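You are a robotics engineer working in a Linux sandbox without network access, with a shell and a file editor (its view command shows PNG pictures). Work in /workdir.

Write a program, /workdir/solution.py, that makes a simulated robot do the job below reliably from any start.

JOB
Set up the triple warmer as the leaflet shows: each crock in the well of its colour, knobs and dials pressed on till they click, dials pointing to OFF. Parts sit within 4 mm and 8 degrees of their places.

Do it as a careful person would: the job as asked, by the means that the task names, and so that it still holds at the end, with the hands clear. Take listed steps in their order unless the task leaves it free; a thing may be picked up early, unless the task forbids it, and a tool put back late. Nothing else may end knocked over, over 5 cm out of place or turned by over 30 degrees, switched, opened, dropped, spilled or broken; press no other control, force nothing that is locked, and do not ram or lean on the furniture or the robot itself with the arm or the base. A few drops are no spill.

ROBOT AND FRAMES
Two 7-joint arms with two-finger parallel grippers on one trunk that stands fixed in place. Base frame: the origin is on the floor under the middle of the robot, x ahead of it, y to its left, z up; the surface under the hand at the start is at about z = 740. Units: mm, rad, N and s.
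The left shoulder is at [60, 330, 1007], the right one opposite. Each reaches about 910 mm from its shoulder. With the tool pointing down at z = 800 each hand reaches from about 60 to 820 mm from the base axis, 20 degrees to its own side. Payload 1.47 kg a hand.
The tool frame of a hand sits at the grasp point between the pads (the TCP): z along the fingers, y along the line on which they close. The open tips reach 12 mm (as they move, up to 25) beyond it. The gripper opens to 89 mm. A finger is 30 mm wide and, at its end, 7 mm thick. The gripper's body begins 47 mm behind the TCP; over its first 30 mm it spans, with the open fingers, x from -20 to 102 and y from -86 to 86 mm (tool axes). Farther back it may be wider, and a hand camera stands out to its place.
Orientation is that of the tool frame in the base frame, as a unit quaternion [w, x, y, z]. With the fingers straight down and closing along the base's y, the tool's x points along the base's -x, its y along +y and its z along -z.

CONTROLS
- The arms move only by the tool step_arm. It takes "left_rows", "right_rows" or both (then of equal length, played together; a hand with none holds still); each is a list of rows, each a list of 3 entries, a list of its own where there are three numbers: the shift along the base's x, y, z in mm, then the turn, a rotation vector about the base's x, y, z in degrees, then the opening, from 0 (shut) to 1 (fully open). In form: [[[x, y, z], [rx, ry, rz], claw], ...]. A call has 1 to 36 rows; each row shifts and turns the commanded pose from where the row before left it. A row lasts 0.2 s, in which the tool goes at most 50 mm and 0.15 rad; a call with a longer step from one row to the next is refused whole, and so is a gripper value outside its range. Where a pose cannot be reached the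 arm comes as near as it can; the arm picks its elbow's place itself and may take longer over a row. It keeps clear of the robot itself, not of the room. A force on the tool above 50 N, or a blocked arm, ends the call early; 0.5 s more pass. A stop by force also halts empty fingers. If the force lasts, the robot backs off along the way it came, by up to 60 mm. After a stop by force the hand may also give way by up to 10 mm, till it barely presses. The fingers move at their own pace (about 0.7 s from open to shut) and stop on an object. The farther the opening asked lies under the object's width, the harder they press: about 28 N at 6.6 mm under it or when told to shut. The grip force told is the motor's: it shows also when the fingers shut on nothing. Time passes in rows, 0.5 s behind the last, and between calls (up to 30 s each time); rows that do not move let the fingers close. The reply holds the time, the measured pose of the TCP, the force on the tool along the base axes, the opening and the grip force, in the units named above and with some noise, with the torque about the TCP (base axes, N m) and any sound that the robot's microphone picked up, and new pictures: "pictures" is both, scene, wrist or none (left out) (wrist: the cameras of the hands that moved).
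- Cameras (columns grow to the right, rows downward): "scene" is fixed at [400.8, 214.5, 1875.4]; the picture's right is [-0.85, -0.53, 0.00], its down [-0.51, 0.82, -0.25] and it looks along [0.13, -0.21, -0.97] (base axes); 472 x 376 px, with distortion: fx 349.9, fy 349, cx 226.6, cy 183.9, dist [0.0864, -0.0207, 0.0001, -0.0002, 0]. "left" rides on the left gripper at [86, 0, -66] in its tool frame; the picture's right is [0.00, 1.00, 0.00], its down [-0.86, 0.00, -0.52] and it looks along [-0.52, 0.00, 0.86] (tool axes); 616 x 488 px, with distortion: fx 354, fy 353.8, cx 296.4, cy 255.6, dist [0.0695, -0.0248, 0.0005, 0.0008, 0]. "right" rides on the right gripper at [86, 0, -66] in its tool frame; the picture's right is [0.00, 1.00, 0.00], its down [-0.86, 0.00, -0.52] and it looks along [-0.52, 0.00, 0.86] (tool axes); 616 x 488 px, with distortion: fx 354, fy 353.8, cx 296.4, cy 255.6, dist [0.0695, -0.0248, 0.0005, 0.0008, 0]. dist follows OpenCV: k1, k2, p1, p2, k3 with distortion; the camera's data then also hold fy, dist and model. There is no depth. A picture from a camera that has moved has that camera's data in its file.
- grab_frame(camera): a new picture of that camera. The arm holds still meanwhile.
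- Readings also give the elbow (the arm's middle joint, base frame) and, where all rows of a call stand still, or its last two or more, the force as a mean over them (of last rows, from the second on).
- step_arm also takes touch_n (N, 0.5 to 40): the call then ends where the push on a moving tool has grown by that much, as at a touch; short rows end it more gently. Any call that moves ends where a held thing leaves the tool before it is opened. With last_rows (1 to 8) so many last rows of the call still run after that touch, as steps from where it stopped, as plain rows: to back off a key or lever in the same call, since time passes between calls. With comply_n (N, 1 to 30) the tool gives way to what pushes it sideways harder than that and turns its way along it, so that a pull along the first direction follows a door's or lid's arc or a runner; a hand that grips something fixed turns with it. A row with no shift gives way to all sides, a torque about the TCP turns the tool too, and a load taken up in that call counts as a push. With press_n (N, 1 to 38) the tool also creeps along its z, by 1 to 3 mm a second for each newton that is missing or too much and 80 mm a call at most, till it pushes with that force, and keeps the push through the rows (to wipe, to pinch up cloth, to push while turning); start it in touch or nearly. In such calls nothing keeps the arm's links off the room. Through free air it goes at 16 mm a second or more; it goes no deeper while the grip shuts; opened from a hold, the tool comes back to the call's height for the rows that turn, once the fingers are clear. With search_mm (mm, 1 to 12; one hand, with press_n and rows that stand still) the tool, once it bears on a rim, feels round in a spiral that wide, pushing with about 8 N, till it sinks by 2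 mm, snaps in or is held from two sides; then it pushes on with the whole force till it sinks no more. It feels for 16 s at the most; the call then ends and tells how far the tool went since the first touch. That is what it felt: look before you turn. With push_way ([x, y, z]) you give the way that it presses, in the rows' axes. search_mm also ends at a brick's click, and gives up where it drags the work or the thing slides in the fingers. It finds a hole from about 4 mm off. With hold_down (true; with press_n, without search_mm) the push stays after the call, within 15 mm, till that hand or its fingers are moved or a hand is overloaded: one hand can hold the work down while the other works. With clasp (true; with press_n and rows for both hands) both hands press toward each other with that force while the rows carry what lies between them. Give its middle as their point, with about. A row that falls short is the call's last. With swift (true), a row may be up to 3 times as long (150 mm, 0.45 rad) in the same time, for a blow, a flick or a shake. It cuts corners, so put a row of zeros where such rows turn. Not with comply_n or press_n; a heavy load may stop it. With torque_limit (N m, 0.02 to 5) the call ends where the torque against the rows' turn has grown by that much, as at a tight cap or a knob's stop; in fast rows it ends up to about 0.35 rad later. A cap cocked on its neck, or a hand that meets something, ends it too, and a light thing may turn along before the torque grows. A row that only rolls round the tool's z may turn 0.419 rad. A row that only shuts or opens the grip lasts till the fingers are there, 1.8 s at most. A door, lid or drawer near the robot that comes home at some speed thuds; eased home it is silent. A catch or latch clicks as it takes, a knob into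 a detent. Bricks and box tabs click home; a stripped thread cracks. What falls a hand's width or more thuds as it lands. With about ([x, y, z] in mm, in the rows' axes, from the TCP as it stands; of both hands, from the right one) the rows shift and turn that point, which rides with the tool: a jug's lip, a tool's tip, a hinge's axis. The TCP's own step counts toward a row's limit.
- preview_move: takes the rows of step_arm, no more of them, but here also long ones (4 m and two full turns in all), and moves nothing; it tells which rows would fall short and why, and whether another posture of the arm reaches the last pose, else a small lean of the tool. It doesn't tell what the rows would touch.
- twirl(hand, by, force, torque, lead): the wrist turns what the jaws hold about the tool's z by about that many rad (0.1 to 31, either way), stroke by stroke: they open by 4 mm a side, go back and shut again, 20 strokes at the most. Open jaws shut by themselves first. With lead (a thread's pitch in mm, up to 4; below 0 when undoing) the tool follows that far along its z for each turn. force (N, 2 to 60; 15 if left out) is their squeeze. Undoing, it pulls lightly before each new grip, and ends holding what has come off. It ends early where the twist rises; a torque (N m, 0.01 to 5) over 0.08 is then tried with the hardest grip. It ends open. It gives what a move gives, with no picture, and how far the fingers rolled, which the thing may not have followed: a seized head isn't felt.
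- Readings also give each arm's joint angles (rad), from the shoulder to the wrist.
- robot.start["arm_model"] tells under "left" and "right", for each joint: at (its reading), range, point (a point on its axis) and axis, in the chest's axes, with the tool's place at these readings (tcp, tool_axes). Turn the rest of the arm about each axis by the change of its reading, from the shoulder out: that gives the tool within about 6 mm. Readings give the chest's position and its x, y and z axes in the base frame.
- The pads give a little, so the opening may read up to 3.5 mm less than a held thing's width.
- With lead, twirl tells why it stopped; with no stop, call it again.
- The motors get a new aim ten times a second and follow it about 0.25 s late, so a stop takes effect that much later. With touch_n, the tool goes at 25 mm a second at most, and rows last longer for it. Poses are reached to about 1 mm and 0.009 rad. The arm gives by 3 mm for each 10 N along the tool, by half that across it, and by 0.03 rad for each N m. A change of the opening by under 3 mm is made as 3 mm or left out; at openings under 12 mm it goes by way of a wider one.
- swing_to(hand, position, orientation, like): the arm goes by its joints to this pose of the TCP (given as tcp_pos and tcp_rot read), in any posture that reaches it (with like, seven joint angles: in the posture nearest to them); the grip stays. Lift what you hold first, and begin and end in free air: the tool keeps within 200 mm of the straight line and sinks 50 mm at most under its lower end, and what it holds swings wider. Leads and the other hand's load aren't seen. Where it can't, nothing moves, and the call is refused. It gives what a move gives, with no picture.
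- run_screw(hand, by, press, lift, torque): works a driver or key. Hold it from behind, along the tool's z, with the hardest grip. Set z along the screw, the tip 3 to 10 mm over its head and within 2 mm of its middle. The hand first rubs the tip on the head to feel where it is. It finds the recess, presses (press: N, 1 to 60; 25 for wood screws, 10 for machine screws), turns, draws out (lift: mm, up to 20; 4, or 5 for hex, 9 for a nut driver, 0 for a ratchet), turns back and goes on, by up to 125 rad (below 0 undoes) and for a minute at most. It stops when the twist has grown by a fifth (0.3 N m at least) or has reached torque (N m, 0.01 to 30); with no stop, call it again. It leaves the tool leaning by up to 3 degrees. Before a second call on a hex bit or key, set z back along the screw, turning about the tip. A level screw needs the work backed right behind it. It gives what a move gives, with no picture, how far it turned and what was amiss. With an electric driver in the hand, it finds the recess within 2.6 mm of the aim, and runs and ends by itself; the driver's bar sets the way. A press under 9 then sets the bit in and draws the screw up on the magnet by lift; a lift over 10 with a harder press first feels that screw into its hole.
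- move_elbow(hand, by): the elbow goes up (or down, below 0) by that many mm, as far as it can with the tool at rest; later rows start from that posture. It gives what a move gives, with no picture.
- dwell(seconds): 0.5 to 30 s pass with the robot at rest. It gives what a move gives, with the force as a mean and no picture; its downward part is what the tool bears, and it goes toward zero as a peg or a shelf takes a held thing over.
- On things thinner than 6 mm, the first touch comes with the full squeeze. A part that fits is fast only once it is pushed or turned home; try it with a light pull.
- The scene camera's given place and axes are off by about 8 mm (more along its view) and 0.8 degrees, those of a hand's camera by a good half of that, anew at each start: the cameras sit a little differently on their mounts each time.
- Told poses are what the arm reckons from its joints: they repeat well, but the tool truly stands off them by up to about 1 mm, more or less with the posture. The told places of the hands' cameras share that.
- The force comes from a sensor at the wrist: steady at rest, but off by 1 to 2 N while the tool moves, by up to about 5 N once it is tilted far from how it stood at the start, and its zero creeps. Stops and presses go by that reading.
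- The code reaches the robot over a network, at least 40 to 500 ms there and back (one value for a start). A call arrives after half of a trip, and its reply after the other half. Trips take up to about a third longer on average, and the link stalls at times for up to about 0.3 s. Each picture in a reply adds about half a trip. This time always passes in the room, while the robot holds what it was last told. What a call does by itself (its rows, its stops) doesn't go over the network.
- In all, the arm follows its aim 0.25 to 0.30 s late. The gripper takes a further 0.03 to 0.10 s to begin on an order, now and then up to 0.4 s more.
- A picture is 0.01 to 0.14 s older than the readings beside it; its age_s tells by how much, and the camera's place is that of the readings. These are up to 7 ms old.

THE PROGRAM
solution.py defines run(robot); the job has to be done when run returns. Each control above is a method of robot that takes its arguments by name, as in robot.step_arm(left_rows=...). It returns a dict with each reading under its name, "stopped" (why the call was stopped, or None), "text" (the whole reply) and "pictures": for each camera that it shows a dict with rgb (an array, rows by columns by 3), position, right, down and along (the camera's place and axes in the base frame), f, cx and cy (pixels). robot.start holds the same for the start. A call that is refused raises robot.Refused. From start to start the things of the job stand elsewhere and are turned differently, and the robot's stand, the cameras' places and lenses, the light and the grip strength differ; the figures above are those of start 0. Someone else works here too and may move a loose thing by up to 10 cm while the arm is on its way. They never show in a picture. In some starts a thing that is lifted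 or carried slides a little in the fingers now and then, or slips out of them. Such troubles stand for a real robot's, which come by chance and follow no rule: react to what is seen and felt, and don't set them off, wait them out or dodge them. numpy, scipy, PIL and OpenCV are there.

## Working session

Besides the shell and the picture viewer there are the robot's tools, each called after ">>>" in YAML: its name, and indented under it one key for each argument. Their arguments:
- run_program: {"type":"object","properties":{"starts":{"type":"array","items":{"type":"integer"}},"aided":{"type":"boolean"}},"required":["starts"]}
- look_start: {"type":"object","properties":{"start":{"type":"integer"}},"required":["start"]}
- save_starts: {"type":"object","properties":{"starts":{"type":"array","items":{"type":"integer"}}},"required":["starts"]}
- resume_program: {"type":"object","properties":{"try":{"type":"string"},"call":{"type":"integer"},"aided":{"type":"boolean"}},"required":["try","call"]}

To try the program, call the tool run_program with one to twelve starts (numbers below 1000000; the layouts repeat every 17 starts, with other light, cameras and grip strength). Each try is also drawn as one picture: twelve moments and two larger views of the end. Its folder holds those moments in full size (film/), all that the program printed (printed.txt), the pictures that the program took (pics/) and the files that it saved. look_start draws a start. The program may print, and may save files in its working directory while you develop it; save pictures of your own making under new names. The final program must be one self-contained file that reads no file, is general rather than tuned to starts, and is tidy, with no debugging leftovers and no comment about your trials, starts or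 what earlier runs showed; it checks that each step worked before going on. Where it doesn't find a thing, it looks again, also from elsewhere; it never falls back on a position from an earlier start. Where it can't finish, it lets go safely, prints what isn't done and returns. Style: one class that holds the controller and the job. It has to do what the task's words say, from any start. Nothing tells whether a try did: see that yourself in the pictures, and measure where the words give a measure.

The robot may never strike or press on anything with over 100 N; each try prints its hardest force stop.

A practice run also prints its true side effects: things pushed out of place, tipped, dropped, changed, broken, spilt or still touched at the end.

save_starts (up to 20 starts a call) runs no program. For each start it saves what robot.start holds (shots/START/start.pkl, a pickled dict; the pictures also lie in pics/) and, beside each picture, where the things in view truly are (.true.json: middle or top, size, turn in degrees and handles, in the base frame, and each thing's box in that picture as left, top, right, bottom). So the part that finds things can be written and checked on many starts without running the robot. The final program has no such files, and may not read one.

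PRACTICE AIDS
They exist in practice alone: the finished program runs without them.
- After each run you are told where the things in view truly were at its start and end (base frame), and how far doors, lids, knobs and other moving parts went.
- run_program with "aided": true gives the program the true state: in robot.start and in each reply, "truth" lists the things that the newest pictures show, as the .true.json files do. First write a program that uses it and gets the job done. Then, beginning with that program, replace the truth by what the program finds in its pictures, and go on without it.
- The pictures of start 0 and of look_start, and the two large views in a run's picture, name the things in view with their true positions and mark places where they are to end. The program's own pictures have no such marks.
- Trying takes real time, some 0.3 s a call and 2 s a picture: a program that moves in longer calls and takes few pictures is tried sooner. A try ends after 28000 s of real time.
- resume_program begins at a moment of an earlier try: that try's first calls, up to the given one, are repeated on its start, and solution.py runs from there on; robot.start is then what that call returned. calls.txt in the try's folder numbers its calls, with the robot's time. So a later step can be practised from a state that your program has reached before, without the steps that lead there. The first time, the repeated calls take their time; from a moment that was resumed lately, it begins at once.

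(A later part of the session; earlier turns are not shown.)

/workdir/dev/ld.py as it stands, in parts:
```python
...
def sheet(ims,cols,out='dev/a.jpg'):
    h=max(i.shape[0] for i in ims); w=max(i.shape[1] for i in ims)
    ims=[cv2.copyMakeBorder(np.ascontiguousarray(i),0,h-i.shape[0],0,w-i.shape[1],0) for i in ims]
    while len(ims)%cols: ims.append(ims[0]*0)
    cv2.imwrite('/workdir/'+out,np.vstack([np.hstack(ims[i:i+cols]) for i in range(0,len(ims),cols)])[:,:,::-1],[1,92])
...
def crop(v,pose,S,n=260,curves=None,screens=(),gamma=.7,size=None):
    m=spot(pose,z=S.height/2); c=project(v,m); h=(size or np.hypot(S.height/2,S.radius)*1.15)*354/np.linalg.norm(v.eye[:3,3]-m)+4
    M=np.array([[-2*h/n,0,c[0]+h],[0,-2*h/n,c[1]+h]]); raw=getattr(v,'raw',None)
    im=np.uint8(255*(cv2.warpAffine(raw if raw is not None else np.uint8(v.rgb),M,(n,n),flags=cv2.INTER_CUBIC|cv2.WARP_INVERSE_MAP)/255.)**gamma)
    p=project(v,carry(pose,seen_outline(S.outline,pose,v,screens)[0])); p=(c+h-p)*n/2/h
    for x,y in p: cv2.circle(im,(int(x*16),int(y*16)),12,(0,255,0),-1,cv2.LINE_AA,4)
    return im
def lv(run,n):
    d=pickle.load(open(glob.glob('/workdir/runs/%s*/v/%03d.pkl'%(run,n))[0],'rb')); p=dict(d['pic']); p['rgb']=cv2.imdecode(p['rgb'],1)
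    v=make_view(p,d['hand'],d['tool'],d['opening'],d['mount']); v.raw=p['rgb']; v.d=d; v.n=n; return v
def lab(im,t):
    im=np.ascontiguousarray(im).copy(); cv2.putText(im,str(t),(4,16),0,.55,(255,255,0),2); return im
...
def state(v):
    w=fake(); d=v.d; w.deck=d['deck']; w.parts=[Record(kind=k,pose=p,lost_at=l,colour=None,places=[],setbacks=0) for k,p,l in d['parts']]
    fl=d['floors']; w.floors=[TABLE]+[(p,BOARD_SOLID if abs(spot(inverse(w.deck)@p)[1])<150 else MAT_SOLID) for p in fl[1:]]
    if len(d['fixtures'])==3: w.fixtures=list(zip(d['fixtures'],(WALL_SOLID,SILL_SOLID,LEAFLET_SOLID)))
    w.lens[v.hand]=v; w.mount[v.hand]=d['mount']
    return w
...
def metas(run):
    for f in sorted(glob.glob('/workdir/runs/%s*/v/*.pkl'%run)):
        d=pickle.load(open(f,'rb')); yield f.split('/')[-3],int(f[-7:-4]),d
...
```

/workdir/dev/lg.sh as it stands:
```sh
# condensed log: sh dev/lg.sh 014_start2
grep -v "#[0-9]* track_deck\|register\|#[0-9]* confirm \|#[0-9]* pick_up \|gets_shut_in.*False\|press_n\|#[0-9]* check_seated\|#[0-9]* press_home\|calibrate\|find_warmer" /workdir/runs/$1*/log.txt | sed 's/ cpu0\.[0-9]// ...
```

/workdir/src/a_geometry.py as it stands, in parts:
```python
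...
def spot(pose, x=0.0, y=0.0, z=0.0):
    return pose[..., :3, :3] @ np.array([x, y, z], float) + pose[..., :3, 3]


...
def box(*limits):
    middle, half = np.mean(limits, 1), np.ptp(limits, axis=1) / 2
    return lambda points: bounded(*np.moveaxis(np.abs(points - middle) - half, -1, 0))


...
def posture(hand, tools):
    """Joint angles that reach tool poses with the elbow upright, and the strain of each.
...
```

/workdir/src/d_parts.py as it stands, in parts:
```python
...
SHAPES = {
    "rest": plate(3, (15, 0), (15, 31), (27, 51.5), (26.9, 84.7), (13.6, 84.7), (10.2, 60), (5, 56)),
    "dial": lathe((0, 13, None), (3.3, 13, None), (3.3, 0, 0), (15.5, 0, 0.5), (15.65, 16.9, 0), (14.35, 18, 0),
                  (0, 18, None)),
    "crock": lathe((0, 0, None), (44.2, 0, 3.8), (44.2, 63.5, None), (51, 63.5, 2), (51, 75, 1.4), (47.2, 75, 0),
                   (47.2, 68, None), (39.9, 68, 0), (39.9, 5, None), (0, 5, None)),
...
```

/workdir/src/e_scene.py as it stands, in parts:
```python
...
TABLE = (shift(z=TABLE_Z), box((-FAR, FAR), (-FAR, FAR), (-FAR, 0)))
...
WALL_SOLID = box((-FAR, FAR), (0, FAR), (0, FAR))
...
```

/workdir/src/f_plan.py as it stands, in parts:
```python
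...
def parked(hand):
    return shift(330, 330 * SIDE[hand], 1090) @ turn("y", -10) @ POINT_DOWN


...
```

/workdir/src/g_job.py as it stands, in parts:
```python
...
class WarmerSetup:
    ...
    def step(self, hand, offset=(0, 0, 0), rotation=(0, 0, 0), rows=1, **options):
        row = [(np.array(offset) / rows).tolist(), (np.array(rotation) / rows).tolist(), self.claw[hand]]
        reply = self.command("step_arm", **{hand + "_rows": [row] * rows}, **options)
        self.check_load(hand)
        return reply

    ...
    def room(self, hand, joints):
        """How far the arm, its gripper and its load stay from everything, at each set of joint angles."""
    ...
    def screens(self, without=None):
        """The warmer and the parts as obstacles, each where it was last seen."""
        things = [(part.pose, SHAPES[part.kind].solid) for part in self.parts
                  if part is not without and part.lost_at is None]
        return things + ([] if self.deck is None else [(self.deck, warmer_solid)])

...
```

```bash
cd /workdir && grep -A22 "#65 plan_seating" runs/018_start6/log.txt | grep "see_load\|touch_n\|plan_\|track" | sed 's/stopped in row.*//; s/step_arm//' | cut -c1-170; grep -A24 "#194 plan_seating" runs/018_start11/log.txt | grep "see_load\|touch_n\|plan_\|track\|sits" | sed 's/stopped in row.*//; s/step_arm//' | cut -c1-170; for r in 018_start10 018_start8; do grep -B2 -A7 "touch_n': 4" runs/$r/log.txt | grep -A8 -m1 "#86 \|#162 " >/dev/null; done; grep -A14 "#162 plan_seating" runs/018_start8/log.txt | grep "see_load\|touch_n" | sed 's/stopped in row.*//; s/step_arm//' | cut -c1-170
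```

```text
123 #65 plan_seating rest<489.7 -54.8 749.9 t0.0 h178> green rest -> move(right c0.6 lean10 w54 sp14 pick<488.2 -54.7 830.5 t170.0 h-2> put<735.7 -127.2 868.6 t170.0 h-4>
139 #74 see_load view28 ->  held [-13.3   0.1 -79.7] lean 10.4 roll 0.1 spin 179.6 cpu0.0
139 #74 track_deck view28 ->  <665.6 -1.0 808.1 t0.0 h-4> -4.10 cpu0.0
142 #76 see_load view29 ->  held [-13.7   0.3 -80.9] lean 10.1 roll -0.2 spin 179.8 cpu0.0
142 #76 track_deck view29 ->  <665.7 -1.1 808.3 t0.0 h-4> -4.07 cpu0.0
   #79  {'touch_n': 4} <737.5 -126.7 886.6 t169.9 h-4> F [ 0.   0.2 -0.4] op 53.8 
149 #82 see_load view30 ->  held [-14.    1.  -80.9] lean 10.1 roll -0.4 spin 179.7 cpu0.0
149 #82 track_deck view30 ->  <665.7 -0.9 808.2 t0.0 h-4> -4.09 cpu0.0
151 #84 see_load view31 ->  held [-14.1   0.6 -80.8] lean 10.1 roll -0.3 spin 179.9 cpu0.0
151 #84 track_deck view31 ->  <665.8 -1.0 808.5 t0.0 h-4> -4.09 cpu0.0
   #87  {'touch_n': 4} <737.9 -125.7 886.4 t170.0 h-4> F [-0.5 -0.1  0. ] op 53.8 
   #90  {'touch_n': 4} <739.3 -126.0 888.4 t169.9 h-4> F [0.  0.2 0.2] op 53.8 
   #93  {'touch_n': 4} <738.4 -125.4 887.3 t169.9 h-4> F [-0.3  0.2  0.2] op 53.8 
   #96  {'touch_n': 4} <737.4 -125.9 884.4 t169.9 h-4> F [0.3 0.  0.2] op 53.8 
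   #99  {'touch_n': 4} <736.7 -126.9 868.7 t170.1 h-4> F [0.6 0.3 1.1] op 53.8 
177 #102 track_deck view32 ->  <666.0 -1.1 808.2 t0.0 h-4> -4.08 cpu0.0
186 #107 plan_seating rest<491.2 29.2 750.3 t0.0 h-1> cream rest -> move(right c1.2 lean20 w54 sp14 pick<488.2 29.3 830.5 t160.0 h-1> put<743.7 -6.6 868.5 t160.0 h-4>)  c
310 #194 plan_seating dial<640.7 340.3 750.7 t0.1 h47> cream dial -> move(left c0.9 lean0 w31 sp14 pick<640.7 340.3 780.1 t179.9 h-88> put<536.6 41.1 837.9 t180.0 h-45>) 
327 #204 see_load view61 ->  held [ -1.3  -1.4 -29.7] lean -0.0 roll 0.1 spin 136.0 cpu0.0
327 #204 track_deck view61 ->  <604.3 40.5 808.6 t0.0 h-0> -0.06 cpu0.0
330 #206 see_load view62 ->  held [ -1.2  -1.4 -30.1] lean -0.0 roll 0.3 spin 136.1 cpu0.0
330 #206 track_deck view62 ->  <604.6 40.5 808.5 t0.0 h-0> -0.09 cpu0.0
   #209  {'touch_n': 4} <537.4 40.6 847.2 t179.6 h-46> F [ 0.1 -1.  -0.4] op 30.8 
335 #212 see_load view63 ->  held [ -1.3  -1.3 -27.8] lean 0.1 roll 0.1 spin 136.1 cpu0.0
335 #212 track_deck view63 ->  <604.5 40.7 808.6 t0.0 h-0> -0.07 cpu0.0
337 #214 see_load view64 ->  held [ -1.4  -1.2 -27.8] lean 0.0 roll 0.1 spin 136.2 cpu0.0
337 #214 track_deck view64 ->  <604.7 40.8 808.6 t0.0 h-0> -0.05 cpu0.0
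   #217  {'touch_n': 4} <538.1 40.8 846.3 t179.6 h-46> F [ 0.1 -0.8  0.1] op 30.8 
   #220  {'touch_n': 4} <539.2 40.4 847.3 t179.6 h-47> F [-0.2 -0.8 -0.1] op 30.8 
   #223  {'touch_n': 4} <537.8 41.7 846.4 t179.4 h-46> F [-0.1 -0.9 -0.1] op 30.8 
   #226  {'touch_n': 4} <536.6 41.3 842.7 t179.7 h-46> F [ 0.7 -1.4 -0.4] op 30.8 
   #229  {'touch_n': 4} <536.8 40.9 837.4 t179.8 h-46> F [ 0.4 -0.6  1. ] op 30.8 
358 #232 track_deck view65 ->  <604.5 40.8 808.7 t0.0 h-0> -0.07 cpu0.0
   sits_in [view65] True [ 0.3  0.7  0.  -0.   0.  -0. ] 0.52
360 #235 track_deck view66 ->  <604.5 40.5 808.2 t0.0 h-0> -0.15 cpu0.0
   #237  {'touch_n': 3} <525.9 45.7 853.5 t172.1 h-30> F [ 0.4 -0.9  0.2] op 0.0 
318 #171 see_load view64 ->  held [ -1.5   0.1 -80.8] lean 0.5 roll 0.2 spin 179.6 cpu0.0
320 #173 see_load view65 ->  held [ -2.2   0.5 -81.8] lean 0.7 roll -0.1 spin 179.8 cpu0.0
   #176  {'touch_n': 4} <692.8 225.3 886.2 t179.5 h7> F [-0.6  0.9 -0.6] op 54.0 
327 #179 see_load view66 ->  held [ -1.4   0.2 -80.3] lean 0.7 roll 0.0 spin 179.8 cpu0.0
329 #181 see_load view67 ->  held [ -2.3   0.5 -82. ] lean 0.9 roll -0.2 spin 179.8 cpu0.0
   #184  {'touch_n': 4} <692.5 226.8 868.0 t179.3 h6> F [-0.1  0.5  0.2] op 54.0 
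```

>>> run_program:
  starts: [17,19,20,21,29,30,31,32]
  aided: true

```text
start 17: the program ran to its end; ended at 49 s after 32 calls; force stops 0; side effects: none; picture: runs/019_start17/film.png
truly, at the start (base frame, mm): triple warmer middle [650.0, -117.0, 780.0], turned -92.0 degrees; small red crock middle [612.0, 184.0, 787.0], turned -93.0 degrees; small lid middle [465.0, -503.0, 764.0], turned 25.0 degrees; lid rest middle [485.0, 17.0, 792.0], turned -90.0 degrees; small cream crock middle [813.0, 241.0, 783.0], turned -118.0 degrees; small lid middle [605.0, -392.0, 764.0], turned -90.0 degrees; lid rest middle [485.0, -68.0, 792.0], turned -90.0 degrees; small green crock middle [496.0, 341.0, 787.0], turned -28.0 degrees; small lid middle [762.0, -460.0, 764.0], turned 74.0 degrees; lid rest middle [485.0, -153.0, 792.0], turned -90.0 degrees; spoon cup middle [426.0, -296.0, 771.0], turned -13.0 degrees; lid knob middle [647.0, -601.0, 753.0], turned -158.0 degrees; grey dial middle [415.0, 94.0, 749.0], turned -77.0 degrees; lid knob middle [591.0, -603.0, 753.0], turned 102.0 degrees; grey dial middle [594.0, 347.0, 759.0], turned -176.0 degrees; lid knob middle [685.0, -338.0, 763.0], turned 10.0 degrees
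truly, at the end (base frame, mm): triple warmer middle [650.0, -117.0, 780.0], turned -92.0 degrees; small red crock middle [612.0, 184.0, 787.0], turned -93.0 degrees; small lid middle [465.0, -503.0, 764.0], turned 25.0 degrees; lid rest middle [485.0, 17.0, 792.0], turned -90.0 degrees; small cream crock middle [813.0, 241.0, 783.0], turned -118.0 degrees; small lid middle [605.0, -392.0, 764.0], turned -90.0 degrees; lid rest middle [485.0, -68.0, 792.0], turned -90.0 degrees; small green crock middle [496.0, 341.0, 787.0], turned -28.0 degrees; small lid middle [762.0, -460.0, 764.0], turned 74.0 degrees; lid rest middle [485.0, -153.0, 792.0], turned -90.0 degrees; spoon cup middle [426.0, -296.0, 771.0], turned -13.0 degrees; lid knob middle [647.0, -601.0, 753.0], turned -158.0 degrees; grey dial middle [415.0, 94.0, 749.0], turned -77.0 degrees; lid knob middle [591.0, -603.0, 753.0], turned 102.0 degrees; grey dial middle [594.0, 347.0, 759.0], turned -176.0 degrees; lid knob middle [685.0, -338.0, 763.0], turned 10.0 degrees
Stopped: the left arm found no way
Setback: the left arm found no way
Not done: green rest, cream rest, red rest, green dial, cream dial, red dial, green crock, cream crock, red crock, red lid, cream lid, green lid, red knob, cream knob, green knob, cup

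start 19: the program ran to its end; ended at 2200 s after 1014 calls; force stops 0; side effects: none; picture: runs/019_start19/film.png
truly, at the start (base frame, mm): triple warmer middle [605.0, -58.0, 780.0], turned -90.0 degrees; small red crock middle [405.0, 210.0, 787.0], turned -66.0 degrees; small lid middle [383.0, -455.0, 764.0], turned 147.0 degrees; lid rest middle [435.0, 67.0, 792.0], turned -90.0 degrees; small cream crock middle [747.0, 342.0, 783.0], turned 12.0 degrees; small lid middle [534.0, -316.0, 764.0], turned 84.0 degrees; lid rest middle [435.0, -18.0, 792.0], turned -90.0 degrees; small green crock middle [428.0, 431.0, 783.0], turned 10.0 degrees; small lid middle [627.0, -545.0, 760.0], turned 123.0 degrees; lid rest middle [435.0, -103.0, 792.0], turned -90.0 degrees; spoon cup middle [422.0, -283.0, 766.0], turned -180.0 degrees; lid knob middle [391.0, -301.0, 763.0], turned 91.0 degrees; grey dial middle [500.0, 341.0, 759.0], turned -104.0 degrees; lid knob middle [752.0, -436.0, 753.0], turned -101.0 degrees; grey dial middle [678.0, 433.0, 756.0], turned 51.0 degrees; lid knob middle [701.0, -353.0, 763.0], turned 176.0 degrees
truly, at the end (base frame, mm): triple warmer middle [605.0, -58.0, 780.0], turned -90.0 degrees; small red crock middle [619.0, 63.0, 799.0], turned 40.0 degrees; small lid middle [617.0, -57.0, 844.0], turned 91.0 degrees; lid rest middle [686.0, -57.0, 830.0], turned -90.0 degrees; small cream crock middle [619.0, -57.0, 799.0], turned -20.0 degrees; small lid middle [618.0, 62.0, 844.0], turned 23.0 degrees; lid rest middle [503.0, -12.0, 782.0], turned -90.0 degrees; small green crock middle [619.0, -178.0, 799.0], turned -112.0 degrees; small lid middle [618.0, -179.0, 844.0], turned 48.0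 degrees; lid rest middle [687.0, -177.0, 830.0], turned -90.0 degrees; spoon cup middle [542.0, -118.0, 814.0], turned -167.0 degrees; lid knob middle [617.0, -57.0, 858.0], turned 17.0 degrees; grey dial middle [536.0, -58.0, 817.0], turned -90.0 degrees; lid knob middle [618.0, -179.0, 858.0], turned -27.0 degrees; grey dial middle [536.0, 62.0, 817.0], turned -92.0 degrees; lid knob middle [618.0, 62.0, 858.0], turned -80.0 degrees
Setback: the crock isn't where it was
Setback: the rest slipped out of the fingers
Setback: the rest isn't where it was
Setback: the rest isn't where it was
Setback: the rest isn't where it was
Setback: the rest has moved
Setback: the rest has moved
Setback: the rest has moved
Setback: the rest isn't where it was
Setback: the rest isn't where it was
Setback: the rest isn't where it was
Setback: the rest isn't where it was
Setback: the rest isn't where it was
Setback: the rest isn't where it was
Setback: the rest isn't where it was
Setback: the rest isn't where it was
Setback: the rest isn't where it was
Setback: the rest isn't where it was
Not done: red rest

start 20: the program ran to its end; ended at 40 s after 24 calls; force stops 0; side effects: none; picture: runs/019_start20/film.png
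truly, at the start (base frame, mm): triple warmer middle [503.0, -109.0, 780.0], turned -90.0 degrees; small red crock middle [314.0, 148.0, 787.0], turned -137.0 degrees; small lid middle [314.0, -456.0, 764.0], turned -178.0 degrees; lid rest middle [311.0, 9.0, 792.0], turned -88.0 degrees; small cream crock middle [588.0, 233.0, 787.0], turned 94.0 degrees; small lid middle [457.0, -387.0, 764.0], turned -90.0 degrees; lid rest middle [315.0, -76.0, 792.0], turned -88.0 degrees; small green crock middle [348.0, 375.0, 783.0], turned 14.0 degrees; small lid middle [650.0, -469.0, 760.0], turned 77.0 degrees; lid rest middle [319.0, -161.0, 792.0], turned -88.0 degrees; spoon cup middle [267.0, -344.0, 771.0], turned -92.0 degrees; lid knob middle [266.0, -549.0, 753.0], turned 166.0 degrees; grey dial middle [523.0, 373.0, 749.0], turned -42.0 degrees; lid knob middle [447.0, -612.0, 753.0], turned -95.0 degrees; grey dial middle [596.0, 370.0, 749.0], turned -28.0 degrees; lid knob middle [545.0, -516.0, 763.0], turned -23.0 degrees
truly, at the end (base frame, mm): triple warmer middle [503.0, -109.0, 780.0], turned -90.0 degrees; small red crock middle [314.0, 148.0, 787.0], turned -137.0 degrees; small lid middle [314.0, -456.0, 764.0], turned -178.0 degrees; lid rest middle [311.0, 9.0, 792.0], turned -88.0 degrees; small cream crock middle [588.0, 233.0, 787.0], turned 94.0 degrees; small lid middle [457.0, -387.0, 764.0], turned -90.0 degrees; lid rest middle [315.0, -76.0, 792.0], turned -88.0 degrees; small green crock middle [348.0, 375.0, 783.0], turned 14.0 degrees; small lid middle [650.0, -469.0, 760.0], turned 77.0 degrees; lid rest middle [319.0, -161.0, 792.0], turned -88.0 degrees; spoon cup middle [267.0, -344.0, 771.0], turned -92.0 degrees; lid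 knob middle [266.0, -549.0, 753.0], turned 166.0 degrees; lid knob middle [447.0, -612.0, 753.0], turned -95.0 degrees; lid knob middle [545.0, -516.0, 763.0], turned -23.0 degrees; grey dial middle [540.0, 127.0, 759.0], turned 98.0 degrees; slotted board middle [317.0, -116.0, 751.0], turned -88.0 degrees
Stopped: the left arm found no way
Setback: the left arm found no way
Not done: green rest, cream rest, red rest, green dial, cream dial, red dial, green crock, cream crock, red crock, red lid, cream lid, green lid, red knob, cream knob, green knob, cup

start 21: the program ran to its end; ended at 1126 s after 606 calls; force stops 0; side effects: none; picture: runs/019_start21/film.png
truly, at the start (base frame, mm): triple warmer middle [655.0, 92.0, 780.0], turned -90.0 degrees; small red crock middle [605.0, 377.0, 787.0], turned -90.0 degrees; small lid middle [545.0, -368.0, 764.0], turned -85.0 degrees; lid rest middle [468.0, 214.0, 792.0], turned -89.0 degrees; small cream crock middle [786.0, 477.0, 785.0], turned -28.0 degrees; small lid middle [615.0, -175.0, 764.0], turned -160.0 degrees; lid rest middle [469.0, 129.0, 792.0], turned -89.0 degrees; small green crock middle [501.0, 572.0, 783.0], turned 27.0 degrees; small lid middle [745.0, -285.0, 764.0], turned -3.0 degrees; lid rest middle [470.0, 44.0, 792.0], turned -89.0 degrees; spoon cup middle [455.0, -268.0, 781.0], turned -115.0 degrees; lid knob middle [474.0, -159.0, 763.0], turned 142.0 degrees; grey dial middle [650.0, 572.0, 749.0], turned 4.0 degrees; lid knob middle [420.0, -379.0, 753.0], turned 156.0 degrees; grey dial middle [758.0, 350.0, 759.0], turned 143.0 degrees; lid knob middle [789.0, -24.0, 753.0], turned 2.0 degrees
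truly, at the end (base frame, mm): triple warmer middle [655.0, 92.0, 780.0], turned -90.0 degrees; small red crock middle [667.0, 213.0, 799.0], turned -74.0 degrees; small lid middle [668.0, 92.0, 844.0], turned -130.0 degrees; lid rest middle [736.0, 213.0, 830.0], turned -89.0 degrees; small cream crock middle [668.0, 92.0, 799.0], turned -10.0 degrees; small lid middle [668.0, -28.0, 844.0], turned 137.0 degrees; lid rest middle [736.0, 92.0, 830.0], turned -90.0 degrees; small green crock middle [669.0, -28.0, 799.0], turned -88.0 degrees; small lid middle [666.0, 213.0, 844.0], turned -16.0 degrees; lid rest middle [737.0, -28.0, 830.0], turned -90.0 degrees; spoon cup middle [592.0, 33.0, 814.0], turned -176.0 degrees; lid knob middle [668.0, 92.0, 858.0], turned -113.0 degrees; grey dial middle [586.0, 212.0, 817.0], turned -90.0 degrees; lid knob middle [668.0, -28.0, 858.0], turned -84.0 degrees; grey dial middle [586.0, 92.0, 817.0], turned -89.0 degrees; lid knob middle [666.0, 213.0, 858.0], turned -73.0 degrees
Setback: the crock isn't where it was
Setback: the crock slipped out of the fingers
Setback: the lid slipped out of the fingers
The warmer is set up.

start 29: the program ran to its end; ended at 869 s after 578 calls; force stops 0; side effects: none; picture: runs/019_start29/film.png
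truly, at the start (base frame, mm): triple warmer middle [705.0, 42.0, 780.0], turned -90.0 degrees; small red crock middle [636.0, 318.0, 787.0], turned -88.0 degrees; small lid middle [528.0, -387.0, 764.0], turned -93.0 degrees; lid rest middle [525.0, 145.0, 792.0], turned -93.0 degrees; small cream crock middle [824.0, 346.0, 784.0], turned -75.0 degrees; small lid middle [639.0, -251.0, 764.0], turned -93.0 degrees; lid rest middle [521.0, 60.0, 792.0], turned -93.0 degrees; small green crock middle [484.0, 416.0, 787.0], turned 28.0 degrees; small lid middle [760.0, -407.0, 764.0], turned 72.0 degrees; lid rest middle [517.0, -25.0, 792.0], turned -93.0 degrees; spoon cup middle [617.0, -399.0, 781.0], turned 129.0 degrees; lid knob middle [746.0, -306.0, 763.0], turned 34.0 degrees; grey dial middle [629.0, 517.0, 749.0], turned 23.0 degrees; lid knob middle [860.0, -215.0, 753.0], turned -137.0 degrees; grey dial middle [492.0, 313.0, 759.0], turned -149.0 degrees; lid knob middle [753.0, -193.0, 763.0], turned -16.0 degrees
truly, at the end (base frame, mm): triple warmer middle [705.0, 42.0, 780.0], turned -90.0 degrees; small red crock middle [717.0, 163.0, 799.0], turned -31.0 degrees; small lid middle [716.0, -79.0, 844.0], turned 7.0 degrees; lid rest middle [786.0, 162.0, 830.0], turned 90.0 degrees; small cream crock middle [719.0, 43.0, 799.0], turned -57.0 degrees; small lid middle [716.0, 163.0, 844.0], turned -108.0 degrees; lid rest middle [786.0, 43.0, 830.0], turned 90.0 degrees; small green crock middle [717.0, -78.0, 799.0], turned 85.0 degrees; small lid middle [717.0, 43.0, 844.0], turned 146.0 degrees; lid rest middle [786.0, -78.0, 830.0], turned -90.0 degrees; spoon cup middle [643.0, -18.0, 814.0], turned 100.0 degrees; lid knob middle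 [716.0, -79.0, 858.0], turned 36.0 degrees; grey dial middle [636.0, 162.0, 817.0], turned -92.0 degrees; lid knob middle [717.0, 43.0, 858.0], turned -118.0 degrees; grey dial middle [636.0, 42.0, 817.0], turned -91.0 degrees; lid knob middle [716.0, 163.0, 858.0], turned -47.0 degrees
Setback: the lid slipped out of the fingers
Setback: the lid slipped out of the fingers
The warmer is set up.

start 30: the program ran to its end; ended at 3642 s after 1952 calls; force stops 9, the hardest at 62 N; side effects: none; picture: runs/019_start30/film.png
truly, at the start (base frame, mm): triple warmer middle [505.0, -8.0, 780.0], turned -90.0 degrees; small red crock middle [463.0, 277.0, 787.0], turned -90.0 degrees; small lid middle [328.0, -389.0, 764.0], turned -173.0 degrees; lid rest middle [322.0, 105.0, 792.0], turned -91.0 degrees; small cream crock middle [560.0, 414.0, 787.0], turned 83.0 degrees; small lid middle [464.0, -521.0, 759.0], turned -175.0 degrees; lid rest middle [320.0, 20.0, 792.0], turned -91.0 degrees; small green crock middle [341.0, 359.0, 787.0], turned 87.0 degrees; small lid middle [653.0, -454.0, 760.0], turned -117.0 degrees; lid rest middle [319.0, -65.0, 792.0], turned -91.0 degrees; spoon cup middle [283.0, -181.0, 781.0], turned -127.0 degrees; lid knob middle [425.0, -360.0, 763.0], turned 125.0 degrees; grey dial middle [557.0, 281.0, 759.0], turned 33.0 degrees; lid knob middle [442.0, -296.0, 763.0], turned -121.0 degrees; grey dial middle [431.0, 461.0, 749.0], turned 40.0 degrees; lid knob middle [522.0, -257.0, 763.0], turned -30.0 degrees
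truly, at the end (base frame, mm): triple warmer middle [505.0, -7.0, 780.0], turned -90.0 degrees; small red crock middle [519.0, 113.0, 799.0], turned -105.0 degrees; small lid middle [518.0, 112.0, 844.0], turned -7.0 degrees; lid rest middle [587.0, -8.0, 830.0], turned -90.0 degrees; small cream crock middle [518.0, -6.0, 799.0], turned 157.0 degrees; small lid middle [484.0, -42.0, 845.0], turned -132.0 degrees; lid rest middle [586.0, -128.0, 830.0], turned -90.0 degrees; small green crock middle [518.0, -127.0, 799.0], turned -166.0 degrees; small lid middle [517.0, 1.0, 848.0], turned -50.0 degrees; lid rest middle [319.0, -65.0, 792.0], turned -91.0 degrees; spoon cup middle [442.0, -68.0, 814.0], turned -132.0 degrees; lid knob middle [425.0, -359.0, 763.0], turned 125.0 degrees; grey dial middle [436.0, -8.0, 817.0], turned -89.0 degrees; lid knob middle [442.0, -296.0, 763.0], turned -121.0 degrees; grey dial middle [436.0, 112.0, 817.0], turned -90.0 degrees; lid knob middle [518.0, 112.0, 858.0], turned 143.0 degrees
Setback: the rest isn't where it was
Setback: the rest isn't where it was
Setback: the rest has moved
Setback: the rest isn't where it was
Setback: the rest isn't where it was
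Setback: the rest isn't where it was
Setback: the rest isn't where it was
Setback: the rest isn't where it was
Setback: the rest isn't where it was
Setback: the rest isn't where it was
Setback: the rest isn't where it was
Setback: the rest isn't where it was
Setback: the rest isn't where it was
Setback: the rest isn't where it was
Setback: the rest isn't where it was
Setback: the rest isn't where it was
Setback: the rest isn't where it was
Setback: the lid slipped out of the fingers
Setback: the right arm was stopped on its way: stopped (right hand): the held thing left the tool; the commanded pose is now the measured one
Setback: the lid wasn't found again
Setback: the cream lid doesn't go in
While putting a part back: something lies where the lid was to go
Setback: the cream lid doesn't go in
Setback: the cream lid doesn't go in
Setback: the cream lid doesn't go in
While putting a part back: something lies where the lid was to go
Setback: the cream lid doesn't go in
Setback: the cream lid doesn't go in
Setback: the lid slipped out of the fingers
Setback: the cream lid doesn't go in
Setback: the cream lid doesn't go in
Setback: the cream lid doesn't go in
Setback: the cream lid doesn't go in
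Setback: the cream lid doesn't go in
While putting a part back: the lid slipped out of the fingers
Setback: the lid isn't where it was
Setback: the lid wasn't found again
Setback: there is no green lid
Setback: there is no green lid
Setback: there is no green lid
Setback: there is no green lid
Setback: there is no green lid
Setback: there is no green lid
Setback: there is no green lid
Setback: there is no green lid
Setback: there is no green lid
Setback: there is no green lid
Setback: there is no green lid
Setback: there is no green lid
Setback: there is no green lid
Setback: there is no green lid
Setback: there is no green lid
Not done: red rest, cream lid, green lid, cream knob, green knob

start 31: the program ran to its end; ended at 1130 s after 687 calls; force stops 0; side effects: none; picture: runs/019_start31/film.png
truly, at the start (base frame, mm): triple warmer middle [655.0, 42.0, 780.0], turned -90.0 degrees; small red crock middle [583.0, 319.0, 787.0], turned -88.0 degrees; small lid middle [538.0, -455.0, 760.0], turned -177.0 degrees; lid rest middle [485.0, 167.0, 792.0], turned -90.0 degrees; small cream crock middle [789.0, 392.0, 777.0], turned -6.0 degrees; small lid middle [660.0, -290.0, 764.0], turned -14.0 degrees; lid rest middle [485.0, 82.0, 792.0], turned -90.0 degrees; small green crock middle [471.0, 415.0, 787.0], turned -88.0 degrees; small lid middle [705.0, -405.0, 763.0], turned 97.0 degrees; lid rest middle [485.0, -3.0, 792.0], turned -90.0 degrees; spoon cup middle [413.0, 11.0, 771.0], turned -70.0 degrees; lid knob middle [424.0, -197.0, 754.0], turned -147.0 degrees; grey dial middle [689.0, 508.0, 749.0], turned -158.0 degrees; lid knob middle [488.0, -186.0, 753.0], turned 51.0 degrees; lid knob middle [858.0, -238.0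, 754.0], turned -169.0 degrees; grey dial middle [487.0, 297.0, 759.0], turned 19.0 degrees
truly, at the end (base frame, mm): triple warmer middle [655.0, 42.0, 780.0], turned -90.0 degrees; small lid middle [669.0, -77.0, 844.0], turned -56.0 degrees; lid rest middle [737.0, 42.0, 830.0], turned -90.0 degrees; lid rest middle [737.0, -78.0, 830.0], turned -90.0 degrees; small green crock middle [669.0, -77.0, 799.0], turned 47.0 degrees; spoon cup middle [593.0, -18.0, 814.0], turned 35.0 degrees; lid knob middle [858.0, -238.0, 754.0], turned -169.0 degrees; grey dial middle [586.0, -78.0, 817.0], turned -91.0 degrees; draining board middle [581.0, 369.0, 745.0], turned -88.0 degrees; blue board middle [609.0, -298.0, 745.0], turned -81.0 degrees
Setback: the left arm found no way
Setback: there is no way to take the knob
Setback: there is no way to take the knob
Setback: there is no way to take the knob
Setback: there is no way to take the knob
Setback: there is no way to take the knob
Setback: there is no way to take the knob
Setback: there is no way to take the knob
Setback: there is no way to take the knob
Setback: there is no way to take the knob
Setback: there is no way to take the knob
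Setback: there is no way to take the knob
Setback: there is no way to take the knob
Setback: there is no way to take the knob
Setback: there is no way to take the knob
Setback: there is no way to take the knob
Setback: there is no way to take the knob
Not done: green knob

start 32: the program ran to its end; ended at 1721 s after 913 calls; force stops 0; side effects: none; picture: runs/019_start32/film.png
truly, at the start (base frame, mm): triple warmer middle [570.0, -54.0, 780.0], turned -90.0 degrees; small red crock middle [501.0, 215.0, 787.0], turned 160.0 degrees; small lid middle [337.0, -460.0, 764.0], turned 19.0 degrees; lid rest middle [405.0, 63.0, 792.0], turned -96.0 degrees; small cream crock middle [665.0, 353.0, 787.0], turned -108.0 degrees; small lid middle [451.0, -320.0, 764.0], turned 89.0 degrees; lid rest middle [396.0, -21.0, 792.0], turned -96.0 degrees; small green crock middle [358.0, 352.0, 787.0], turned -170.0 degrees; small lid middle [660.0, -325.0, 761.0], turned 85.0 degrees; lid rest middle [387.0, -106.0, 792.0], turned -96.0 degrees; spoon cup middle [332.0, -262.0, 763.0], turned 169.0 degrees; lid knob middle [373.0, -365.0, 763.0], turned -100.0 degrees; grey dial middle [385.0, 232.0, 759.0], turned 36.0 degrees; lid knob middle [298.0, -289.0, 754.0], turned -120.0 degrees; grey dial middle [455.0, 408.0, 749.0], turned 55.0 degrees; lid knob middle [568.0, -546.0, 753.0], turned -69.0 degrees
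truly, at the end (base frame, mm): triple warmer middle [570.0, -54.0, 780.0], turned -90.0 degrees; small red crock middle [585.0, 66.0, 799.0], turned -108.0 degrees; small lid middle [582.0, -174.0, 844.0], turned 5.0 degrees; lid rest middle [649.0, -54.0, 831.0], turned -90.0 degrees; small cream crock middle [583.0, -55.0, 799.0], turned -122.0 degrees; small lid middle [582.0, -56.0, 844.0], turned 44.0 degrees; lid rest middle [395.0, -21.0, 792.0], turned -96.0 degrees; small green crock middle [583.0, -174.0, 799.0], turned -43.0 degrees; small lid middle [585.0, 66.0, 844.0], turned 131.0 degrees; lid rest middle [650.0, -174.0, 830.0], turned -91.0 degrees; spoon cup middle [508.0, -114.0, 814.0], turned -163.0 degrees; lid knob middle [582.0, -56.0, 858.0], turned 21.0 degrees; grey dial middle [500.0, -173.0, 817.0], turned -92.0 degrees; lid knob middle [585.0, 66.0, 858.0], turned 14.0 degrees; grey dial middle [502.0, 67.0, 817.0], turned -91.0 degrees; lid knob middle [582.0, -174.0, 858.0], turned 20.0 degrees
Setback: the crock isn't where it was
Setback: the rest isn't where it was
Setback: the rest isn't where it was
Setback: the rest isn't where it was
Setback: the rest isn't where it was
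Setback: the rest isn't where it was
Setback: the rest isn't where it was
Setback: the rest isn't where it was
Setback: the rest isn't where it was
Setback: the crock isn't where it was
Setback: the rest isn't where it was
Setback: there is no way to take the rest
Setback: the rest isn't where it was
Setback: there is no way to take the rest
Setback: there is no way to take the rest
Setback: there is no way to take the rest
Setback: there is no way to take the rest
Setback: there is no way to take the rest
Setback: there is no way to take the rest
Setback: there is no way to take the rest
Setback: there is no way to take the rest
Setback: there is no way to take the rest
Setback: there is no way to take the rest
Setback: there is no way to take the rest
Setback: there is no way to take the rest
Setback: there is no way to take the rest
Setback: there is no way to take the rest
Setback: there is no way to take the rest
Setback: there is no way to take the rest
Setback: there is no way to take the rest
Not done: red rest
```

```bash
cd /workdir; for r in 17 20; do cat runs/019_start$r/log.txt | cut -c1-150 | grep -v register | tail -4; done; cat > dev/q12.py <<'E'
exec(open('dev/ld.py').read())
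for run in ('019_start17','019_start20'):
    n=max(n for _,n,_ in metas(run)); v=lv(run,n); w=state(v); d=v.d
    print(run,n,v.hand,spot(v.tool),[spot(f) for f in d['fixtures']],len(d['floors']),spot(d['deck']))
    q=posture('left',v.tool)[0]
    w.floors=[(d['floors'][0],TABLE[1])]
    w.fixtures=[(d['fixtures'][0],WALL_SOLID),(d['fixtures'][1],box((0, 300), (-300, 300), (0, 300)))] if len(d['fixtures'])==2 else w.fixtures
    w.readings['left_opening']=0
    print(q,w.room('left',np.linspace(q,posture('left',parked('left'))[0],12)))
E
python dev/q12.py
```

```text
10 #4 find_warmer  -> <647.0 -111.3 808.0 t0.0 h-3>  cpu0.2
32 #19 calibrate_camera left ->  <651.1 -117.6 808.6 t0.0 h-2>{'left': array([ 4.2, -0.1, -3.5,  0.1,  0.1, -0.3])} cpu0.7
!! calibrate_camera the left arm found no way
cpu 1.795530249
12 #5 find_warmer  -> <505.0 -104.0 808.0 t0.0 h0>  cpu0.2
35 #20 calibrate_camera left ->  <503.5 -107.2 807.6 t0.0 h0>{'left': array([ 1.5, -2. , -8.6, -0.1, -0.2,  0.7])} cpu0.6
cpu 1.602315682
019_start17 12 left [ 593.5  -21.7 1030.5] [array([  0.  , 458.68,   0.  ]), array([ 806.8 , -119.69,  740.  ])] 1 [ 651.05 -117.56  808.59]
[ 0.41  0.36  0.    1.54  0.64  1.07 -1.42] [ 40.    40.    35.03  21.45  10.05   1.04  -5.43  -9.29 -10.52  -9.17  -5.38   0.68]
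019_start20 8 left [ 450.6  -82.8 1036.8] [array([  0., 466.,   0.]), array([ 665., -104.,  740.])] 1 [ 503.51 -107.21  807.64]
[ 0.72  0.12  0.    1.78  0.31  1.03 -0.98] [ 40.    40.    39.98  22.17   7.59  -3.49 -10.87 -14.47 -14.27 -10.33  -2.83   8.  ]
```

```bash
cd /workdir && python dev/an.py 019_start31 500; sh dev/lg.sh 019_start31 200 | grep -B3 -A1 "found no way" | head; grep "gets_shut_in knob\|measure knob<8" runs/019_start31/log.txt | head -6; grep "register.*\(rest\|crock\)" runs/019_start3[02]/log.txt runs/019_start19/log.txt runs/019_start21/log.txt | sed 's/runs.019_start//; s/.log.txt//; s/register//; s/ ->.*//' | awk -F'#' '$2+0<75' | paste - - | cut -c1-200
```

```text
019_start31 #68 relay(dial t0 c2.3); !measure the left arm found no way; #136 red-rest:2taps; #240 red-dial:2taps; #421 red-knob:5taps; #475 relay(knob t80 c2.4); #531 relay(knob t75 cNone); #539 relay(knob t76 cNone); #548 relay(knob t76 cNone); #556 relay(knob t76 cNone); #565 relay(knob t76 cNone); #573 relay(knob t76 cNone); #582 relay(knob t75 cNone); #591 relay(knob t76 cNone); #600 relay(knob t76 cNone); #609 relay(knob t75 cNone); #618 relay(knob t76 cNone); #627 relay(knob t76 cNone); #636 relay(kn
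#79 see_load view28 ->  held [ -8.   -0.5 -29.7] lean 10.0 roll 0.0 spin -30.2
   #81 T3 <580.1 525.4 771.1 t169.4 h90> F [-0.1 -0.5 -0.1] op 31.0 stop8
#83 set_down <580.5 526.4 770.4 t170.0 h90> ->  
!! measure the left arm found no way
#89 measure rest<485.1 82.6 749.5 t0.0 h0> ->  
159 #83 gets_shut_in knob<488.1 -185.4 739.0 t1.9 h0> -> False  cpu0.3
159 #83 gets_shut_in knob<858.5 -251.6 750.2 t76.3 h98> -> False  cpu0.9
159 #83 gets_shut_in knob<431.3 -207.6 750.5 t75.9 h120> -> False  cpu0.4
814 #531 measure knob<858.3 -251.8 750.5 t75.9 h83> ->   cpu0.8
828 #539 measure knob<857.9 -251.7 750.3 t76.1 h82> ->   cpu0.6
846 #548 measure knob<858.6 -252.0 750.2 t76.6 h82> ->   cpu0.7
30:108 #68  crock<463.5 277.0 750.7 t0.5 h0> s0.85	30:108 #68  crock<341.9 358.2 749.7 t0.3 h0> s0.74
30:108 #68  crock<560.1 415.3 751.0 t0.6 h1> s0.61	30:108 #68  rest<320.6 106.0 749.4 t1.2 h179> s0.66
30:108 #68  rest<320.2 20.5 749.8 t0.8 h-1> s0.53	30:108 #68  rest<318.3 -65.4 749.0 t1.1 h179> s0.58
32:98 #62  crock<502.1 214.1 750.2 t0.5 h0> s0.83	32:98 #62  crock<359.5 351.7 750.4 t0.3 h1> s0.76
32:98 #62  crock<582.1 67.8 758.6 t0.6 h0> s0.42	32:98 #62  rest<405.8 61.0 749.9 t0.8 h174> s0.53
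32:98 #62  rest<395.7 -22.9 749.6 t0.8 h-7> s0.56	32:98 #62  rest<386.6 -107.0 747.4 t0.9 h174> s0.57
19:94 #60  crock<403.0 209.6 751.2 t0.9 h0> s0.79	19:94 #60  crock<427.6 425.1 746.0 t8.3 h-0> s0.74
19:94 #60  crock<620.2 66.0 760.2 t2.4 h0> s0.46	19:94 #60  rest<432.5 64.4 751.7 t2.1 h-0> s0.53
19:94 #60  rest<433.1 -19.8 751.9 t1.9 h180> s0.55	19:94 #60  rest<432.9 -103.7 749.4 t1.1 h0> s0.51
19:137 #71  crock<740.3 341.2 745.6 t8.1 h-1> s0.51	21:115 #60  crock<603.8 378.0 750.7 t0.4 h-0> s0.86
21:115 #60  crock<499.8 566.0 747.5 t8.7 h-1> s0.74	21:115 #60  crock<664.3 214.6 759.4 t2.7 h-0> s0.41
21:115 #60  rest<466.3 214.1 750.8 t1.0 h1> s0.37	21:115 #60  rest<468.6 128.8 750.5 t0.3 h-180> s0.42
21:115 #60  rest<469.8 43.1 749.7 t1.2 h-179> s0.58	
```

```bash
cd /workdir && sh dev/lg.sh 019_start30 150 | sed -n 1,12p;  grep -n "register\|comb" runs/019_start30/log.txt | sed -n 17,24p | cut -c1-140; cat > dev/q13.py <<'E'
exec(open('dev/ld.py').read())
import sys
run=sys.argv[1]; c0=int(sys.argv[2]); kind=sys.argv[3]; near=np.array(eval(sys.argv[4]))
ims=[]
for r,n,d in metas(run):
    if d['call']>=c0 and len(ims)<int(sys.argv[5]):
        v=lv(run,n); w=state(v); q=min([q for q in w.parts if q.kind==kind],key=lambda q:np.linalg.norm(spot(q.pose)-near))
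        ims.append(lab(crop(v,q.pose,SHAPES[kind],330,screens=w.screens(q),size=int(sys.argv[6])),'%d #%d'%(n,d['call'])))
sheet(ims,3)
E
python dev/q13.py 019_start30 69 rest 318,-65,749 6 70
```

```text
#68 gets_shut_in dial<630.3 115.7 739.4 t0.8 h-0> -> True  cpu1.6
#73 measure dial<628.9 116.1 740.1 t0.1 h91> ->  
#73 plan_relay dial<628.9 116.1 740.1 t0.1 h91> -> move(right c2.6 lean-10 w31 sp14 pick<632.6 116.1 770.5 t170.0 h-179> put<526.9 -387.3 780.3 t170.0
#84 see_load view30 ->  held [  8.1   0.5 -28. ] lean -10.0 roll -0.1 spin -95.2
   #86 T3 <527.8 -388.3 779.6 t170.0 h5> F [ 0.  -0.1  0.2] op 30.4 stop8
#88 set_down <526.9 -387.3 780.3 t170.0 h0> ->  
!! measure the rest isn't where it was
#104 measure rest<320.1 21.0 749.3 t0.0 h-1> ->  
#104 plan_seating rest<320.1 21.0 749.3 t0.0 h-1> green rest -> move(right c0.0 lean0 w54 sp14 pick<320.1 21.0 830.1 t180.0 h-1> put<587.0 -126.8 869.
#115 see_load view39 ->  held [ -0.2   0.5 -80.5] lean 0.3 roll 0.1 spin -0.3
#117 see_load view40 ->  held [ -1.1   0.5 -81. ] lean 1.0 roll 0.0 spin -0.2
   #120 T4 <586.2 -128.4 886.8 t179.0 h0> F [-0.7  0.1  0. ] op 54.0 stop5
44:186 #99 register rest<661.9 141.0 742.3 t89.9 h178> s0.36 ->   cpu0.0
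75:302 #168 register rest<630.1 228.7 747.9 t1.7 h180> s0.45 ->   cpu0.0
76:302 #168 comb rest<630.1 228.7 747.9 t1.7 h180> [view53 view54 view55] [655.   99.2 742.4] [101 101] ->   cpu23.3
82:362 #189 register rest<628.2 316.0 833.2 t178.0 h-180> s0.56 ->   cpu0.0
83:362 #189 comb rest<628.2 316.0 833.2 t178.0 h-180> [view61 view62 view63] [630.8 239.9 793.7] [101 101] ->   cpu1.8
85:384 #201 comb rest<628.2 316.0 833.2 t178.0 h-180> [view67 view68 view69] [629.6 315.6 790.9] [101 101] ->   cpu25.5
86:475 #236 register rest<398.5 44.2 821.4 t158.4 h-2> s0.79 ->   cpu0.0
87:475 #236 comb rest<398.5 44.2 821.4 t158.4 h-2> [view82 view83 view84 view85] [505.6  -8.2 808.4] [151 226] ->   cpu41.5
```

View /workdir/dev/a.jpg

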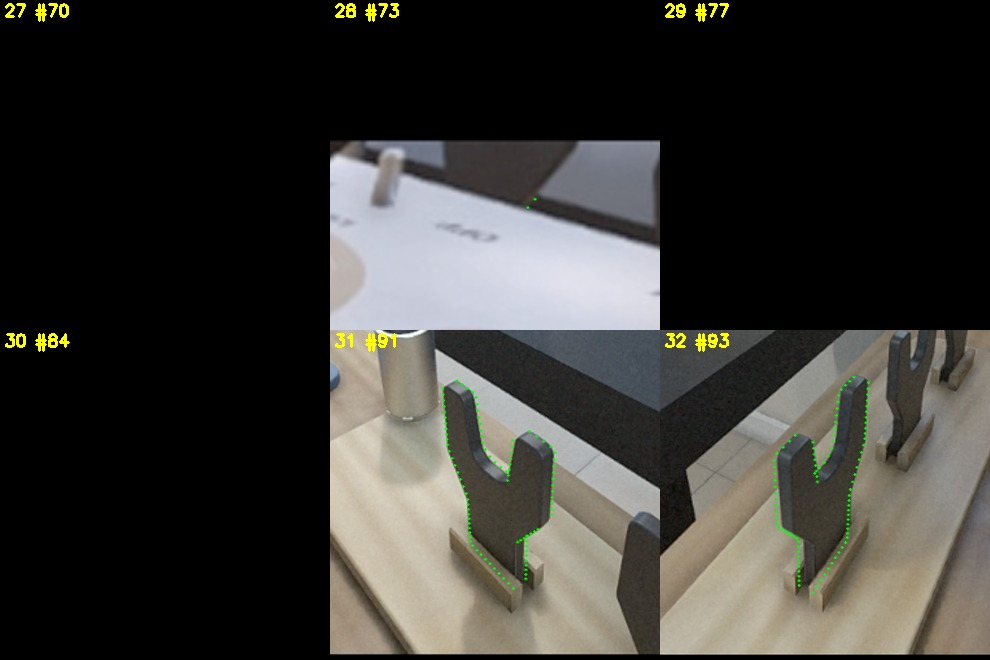

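```bash
cd /workdir && for r in 19 21 29 30; do echo == $r; grep -B4 -A6 "slipped\|left the tool" runs/019_start$r/log.txt | grep "plan_seating\|left the tool\|slipped\|register\|measure\|see_load" | sed 's/stopped (\(left\|right\) hand): the held thing left the tool; the comma/LEFT/; s/ cpu.*//; s/^[0-9]* //; s/ sp14//' | cut -c1-190 | head -12; done
```

```text
== 19
#98 measure rest<434.6 -18.0 749.1 t0.0 h-180> ->  
#98 plan_seating rest<434.6 -18.0 749.1 t0.0 h-180> cream rest -> move(right c0.3 lean10 w54 pick<433.0 -18.0 829.7 t170.0 h0> put<683.5 -57.7 868.7 t170.0 h0>) 
  #106 swing_to {} <521.6 -16.7 915.7 t170.2 h-0> F [ 1.2 -2.6 -1. ] op 0.0 stopped (right hand): the held thing left the tool; the comm 
#112 register rest<496.7 -135.8 824.9 t166.0 h0> s0.41 ->  
#117 measure rest<434.0 66.2 749.9 t0.0 h-0> ->  
#117 plan_seating rest<434.0 66.2 749.9 t0.0 h-0> cream rest -> move(right c0.2 lean10 w54 pick<432.5 66.2 830.6 t170.0 h-0> put<683.5 -57.7 868.7 t170.0 h0>) 
== 21
#345 measure crock<604.8 377.9 750.6 t0.0 h-0> ->  
#345 plan_seating crock<604.8 377.9 750.6 t0.0 h-0> red crock -> move(left c0.2 lean0 w16 pick<604.8 421.4 830.9 t180.0 h-0> put<655.8 255.0 843.2 t180.0 h15>) 
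  #352 step_arm {} <605.0 421.0 921.9 t179.3 h-0> F [0.  0.1 0.1] op 0.0 stopped in row 8 (left hand): the held thing left the tool;  
!! pick_up the crock slipped out of the fingers
#358 register crock<607.5 449.6 751.0 t0.6 h1> s0.89 ->  
#362 measure crock<607.1 449.8 751.0 t0.0 h-1> ->  
#362 plan_seating crock<607.1 449.8 751.0 t0.0 h-1> red crock -> move(left c0.2 lean0 w16 pick<607.8 493.3 831.2 t180.0 h-1> put<655.8 255.0 843.2 t180.0 h15>) 
#372 see_load view111 ->  held [  0.  -41.6 -80.8] lean 0.2 roll -1.3 spin 0.2
#386 measure lid<615.2 -174.7 749.7 t0.0 h-0> ->  
#386 plan_seating lid<615.2 -174.7 749.7 t0.0 h-0> red lid -> move(left c1.1 lean20 w13 pick<612.0 -169.2 790.8 t160.0 h-60> put<664.9 207.8 872.7 t160.0 h61>) 
  #395 swing_to {} <614.9 -174.0 1133.9 t139.7 h-65> F [-0.3  0.1  1.6] op 0.0 LEFT ['heard: thud']
#402 register lid<657.9 -198.1 749.5 t1.3 h-0> s0.75 ->  
== 29
#355 measure lid<760.1 -406.6 749.1 t3.7 h0> ->  
#355 plan_seating lid<760.1 -406.6 749.1 t3.7 h0> cream lid -> move(right c1.2 lean20 w13 pick<756.3 -404.6 790.5 t163.1 h-46> put<714.7 38.5 870.7 t160.0 h31>) 
  #362 step_arm {} <756.9 -404.5 850.4 t162.8 h-46> F [ 0.6 -0.3  0. ] op 0.0 stopped in row 5 (right hand): the held thing left the tool; 
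!! pick_up the lid slipped out of the fingers
#366 register lid<760.7 -407.8 750.8 t4.8 h0> s0.75 ->  
#370 measure lid<527.7 -386.9 749.0 t0.0 h-0> ->  
#370 plan_seating lid<527.7 -386.9 749.0 t0.0 h-0> cream lid -> move(right c1.3 lean20 w13 pick<526.0 -393.1 790.1 t160.0 h75> put<714.7 38.5 870.7 t160.0 h31>) 
  #377 step_arm {} <526.0 -392.8 848.8 t160.6 h75> F [-0.2 -0.3  0.4] op 0.0 stopped in row 5 (right hand): the held thing left the tool; 
!! pick_up the lid slipped out of the fingers
#383 register lid<526.5 -386.6 748.7 t0.9 h0> s0.72 ->  
#387 measure lid<760.2 -407.7 749.5 t3.7 h0> ->  
#387 plan_seating lid<760.2 -407.7 749.5 t3.7 h0> cream lid -> move(right c1.2 lean20 w13 pick<756.6 -405.7 790.9 t163.2 h-45> put<714.7 38.5 870.7 t160.0 h31>) 
== 30
#819 measure lid<650.9 -454.6 746.3 t7.2 h0> ->  
#819 plan_seating lid<650.9 -454.6 746.3 t7.2 h0> cream lid -> move(right c0.6 lean0 w13 pick<656.2 -455.0 788.2 t172.8 h-15> put<518.9 -8.3 872.9 t179.9 h76>) 
  #828 swing_to {} <518.6 -7.6 933.4 t179.8 h76> F [-0.2 -0.7 -0.1] op 0.0 stopped (right hand): the held thing left the tool; the comm 
  #829 swing_to {} <518.7 -7.8 933.3 t179.8 h76> F [-0.2 -0.7 -0.1] op 0.0 stopped (right hand): the held thing left the tool; the comm 
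#905 measure lid<463.9 -519.5 745.3 t6.4 h-0> ->  
#905 plan_seating lid<463.9 -519.5 745.3 t6.4 h-0> cream lid -> move(right c0.6 lean0 w13 pick<463.9 -524.2 787.3 t173.6 h45> put<518.9 -8.3 872.9 t179.9 h76>) 
#1395 measure lid<466.1 -522.6 740.3 t0.0 h0> ->  
#1395 plan_seating lid<466.1 -522.6 740.3 t0.0 h0> cream lid -> move(right c0.6 lean-10 w13 pick<468.4 -524.9 782.3 t170.0 h-45> put<515.8 -3.9 872.5 t170.0 h136>) 
  #1402 step_arm {} <469.0 -525.7 831.1 t170.1 h-45> F [0.5 0.2 0.1] op 0.0 stopped in row 5 (right hand): the held thing left the tool; 
!! pick_up the lid slipped out of the fingers
#1408 register lid<466.5 -524.6 740.6 t1.4 h0> s0.75 ->  
#1412 measure lid<466.6 -525.0 740.3 t0.0 h-0> ->  
```

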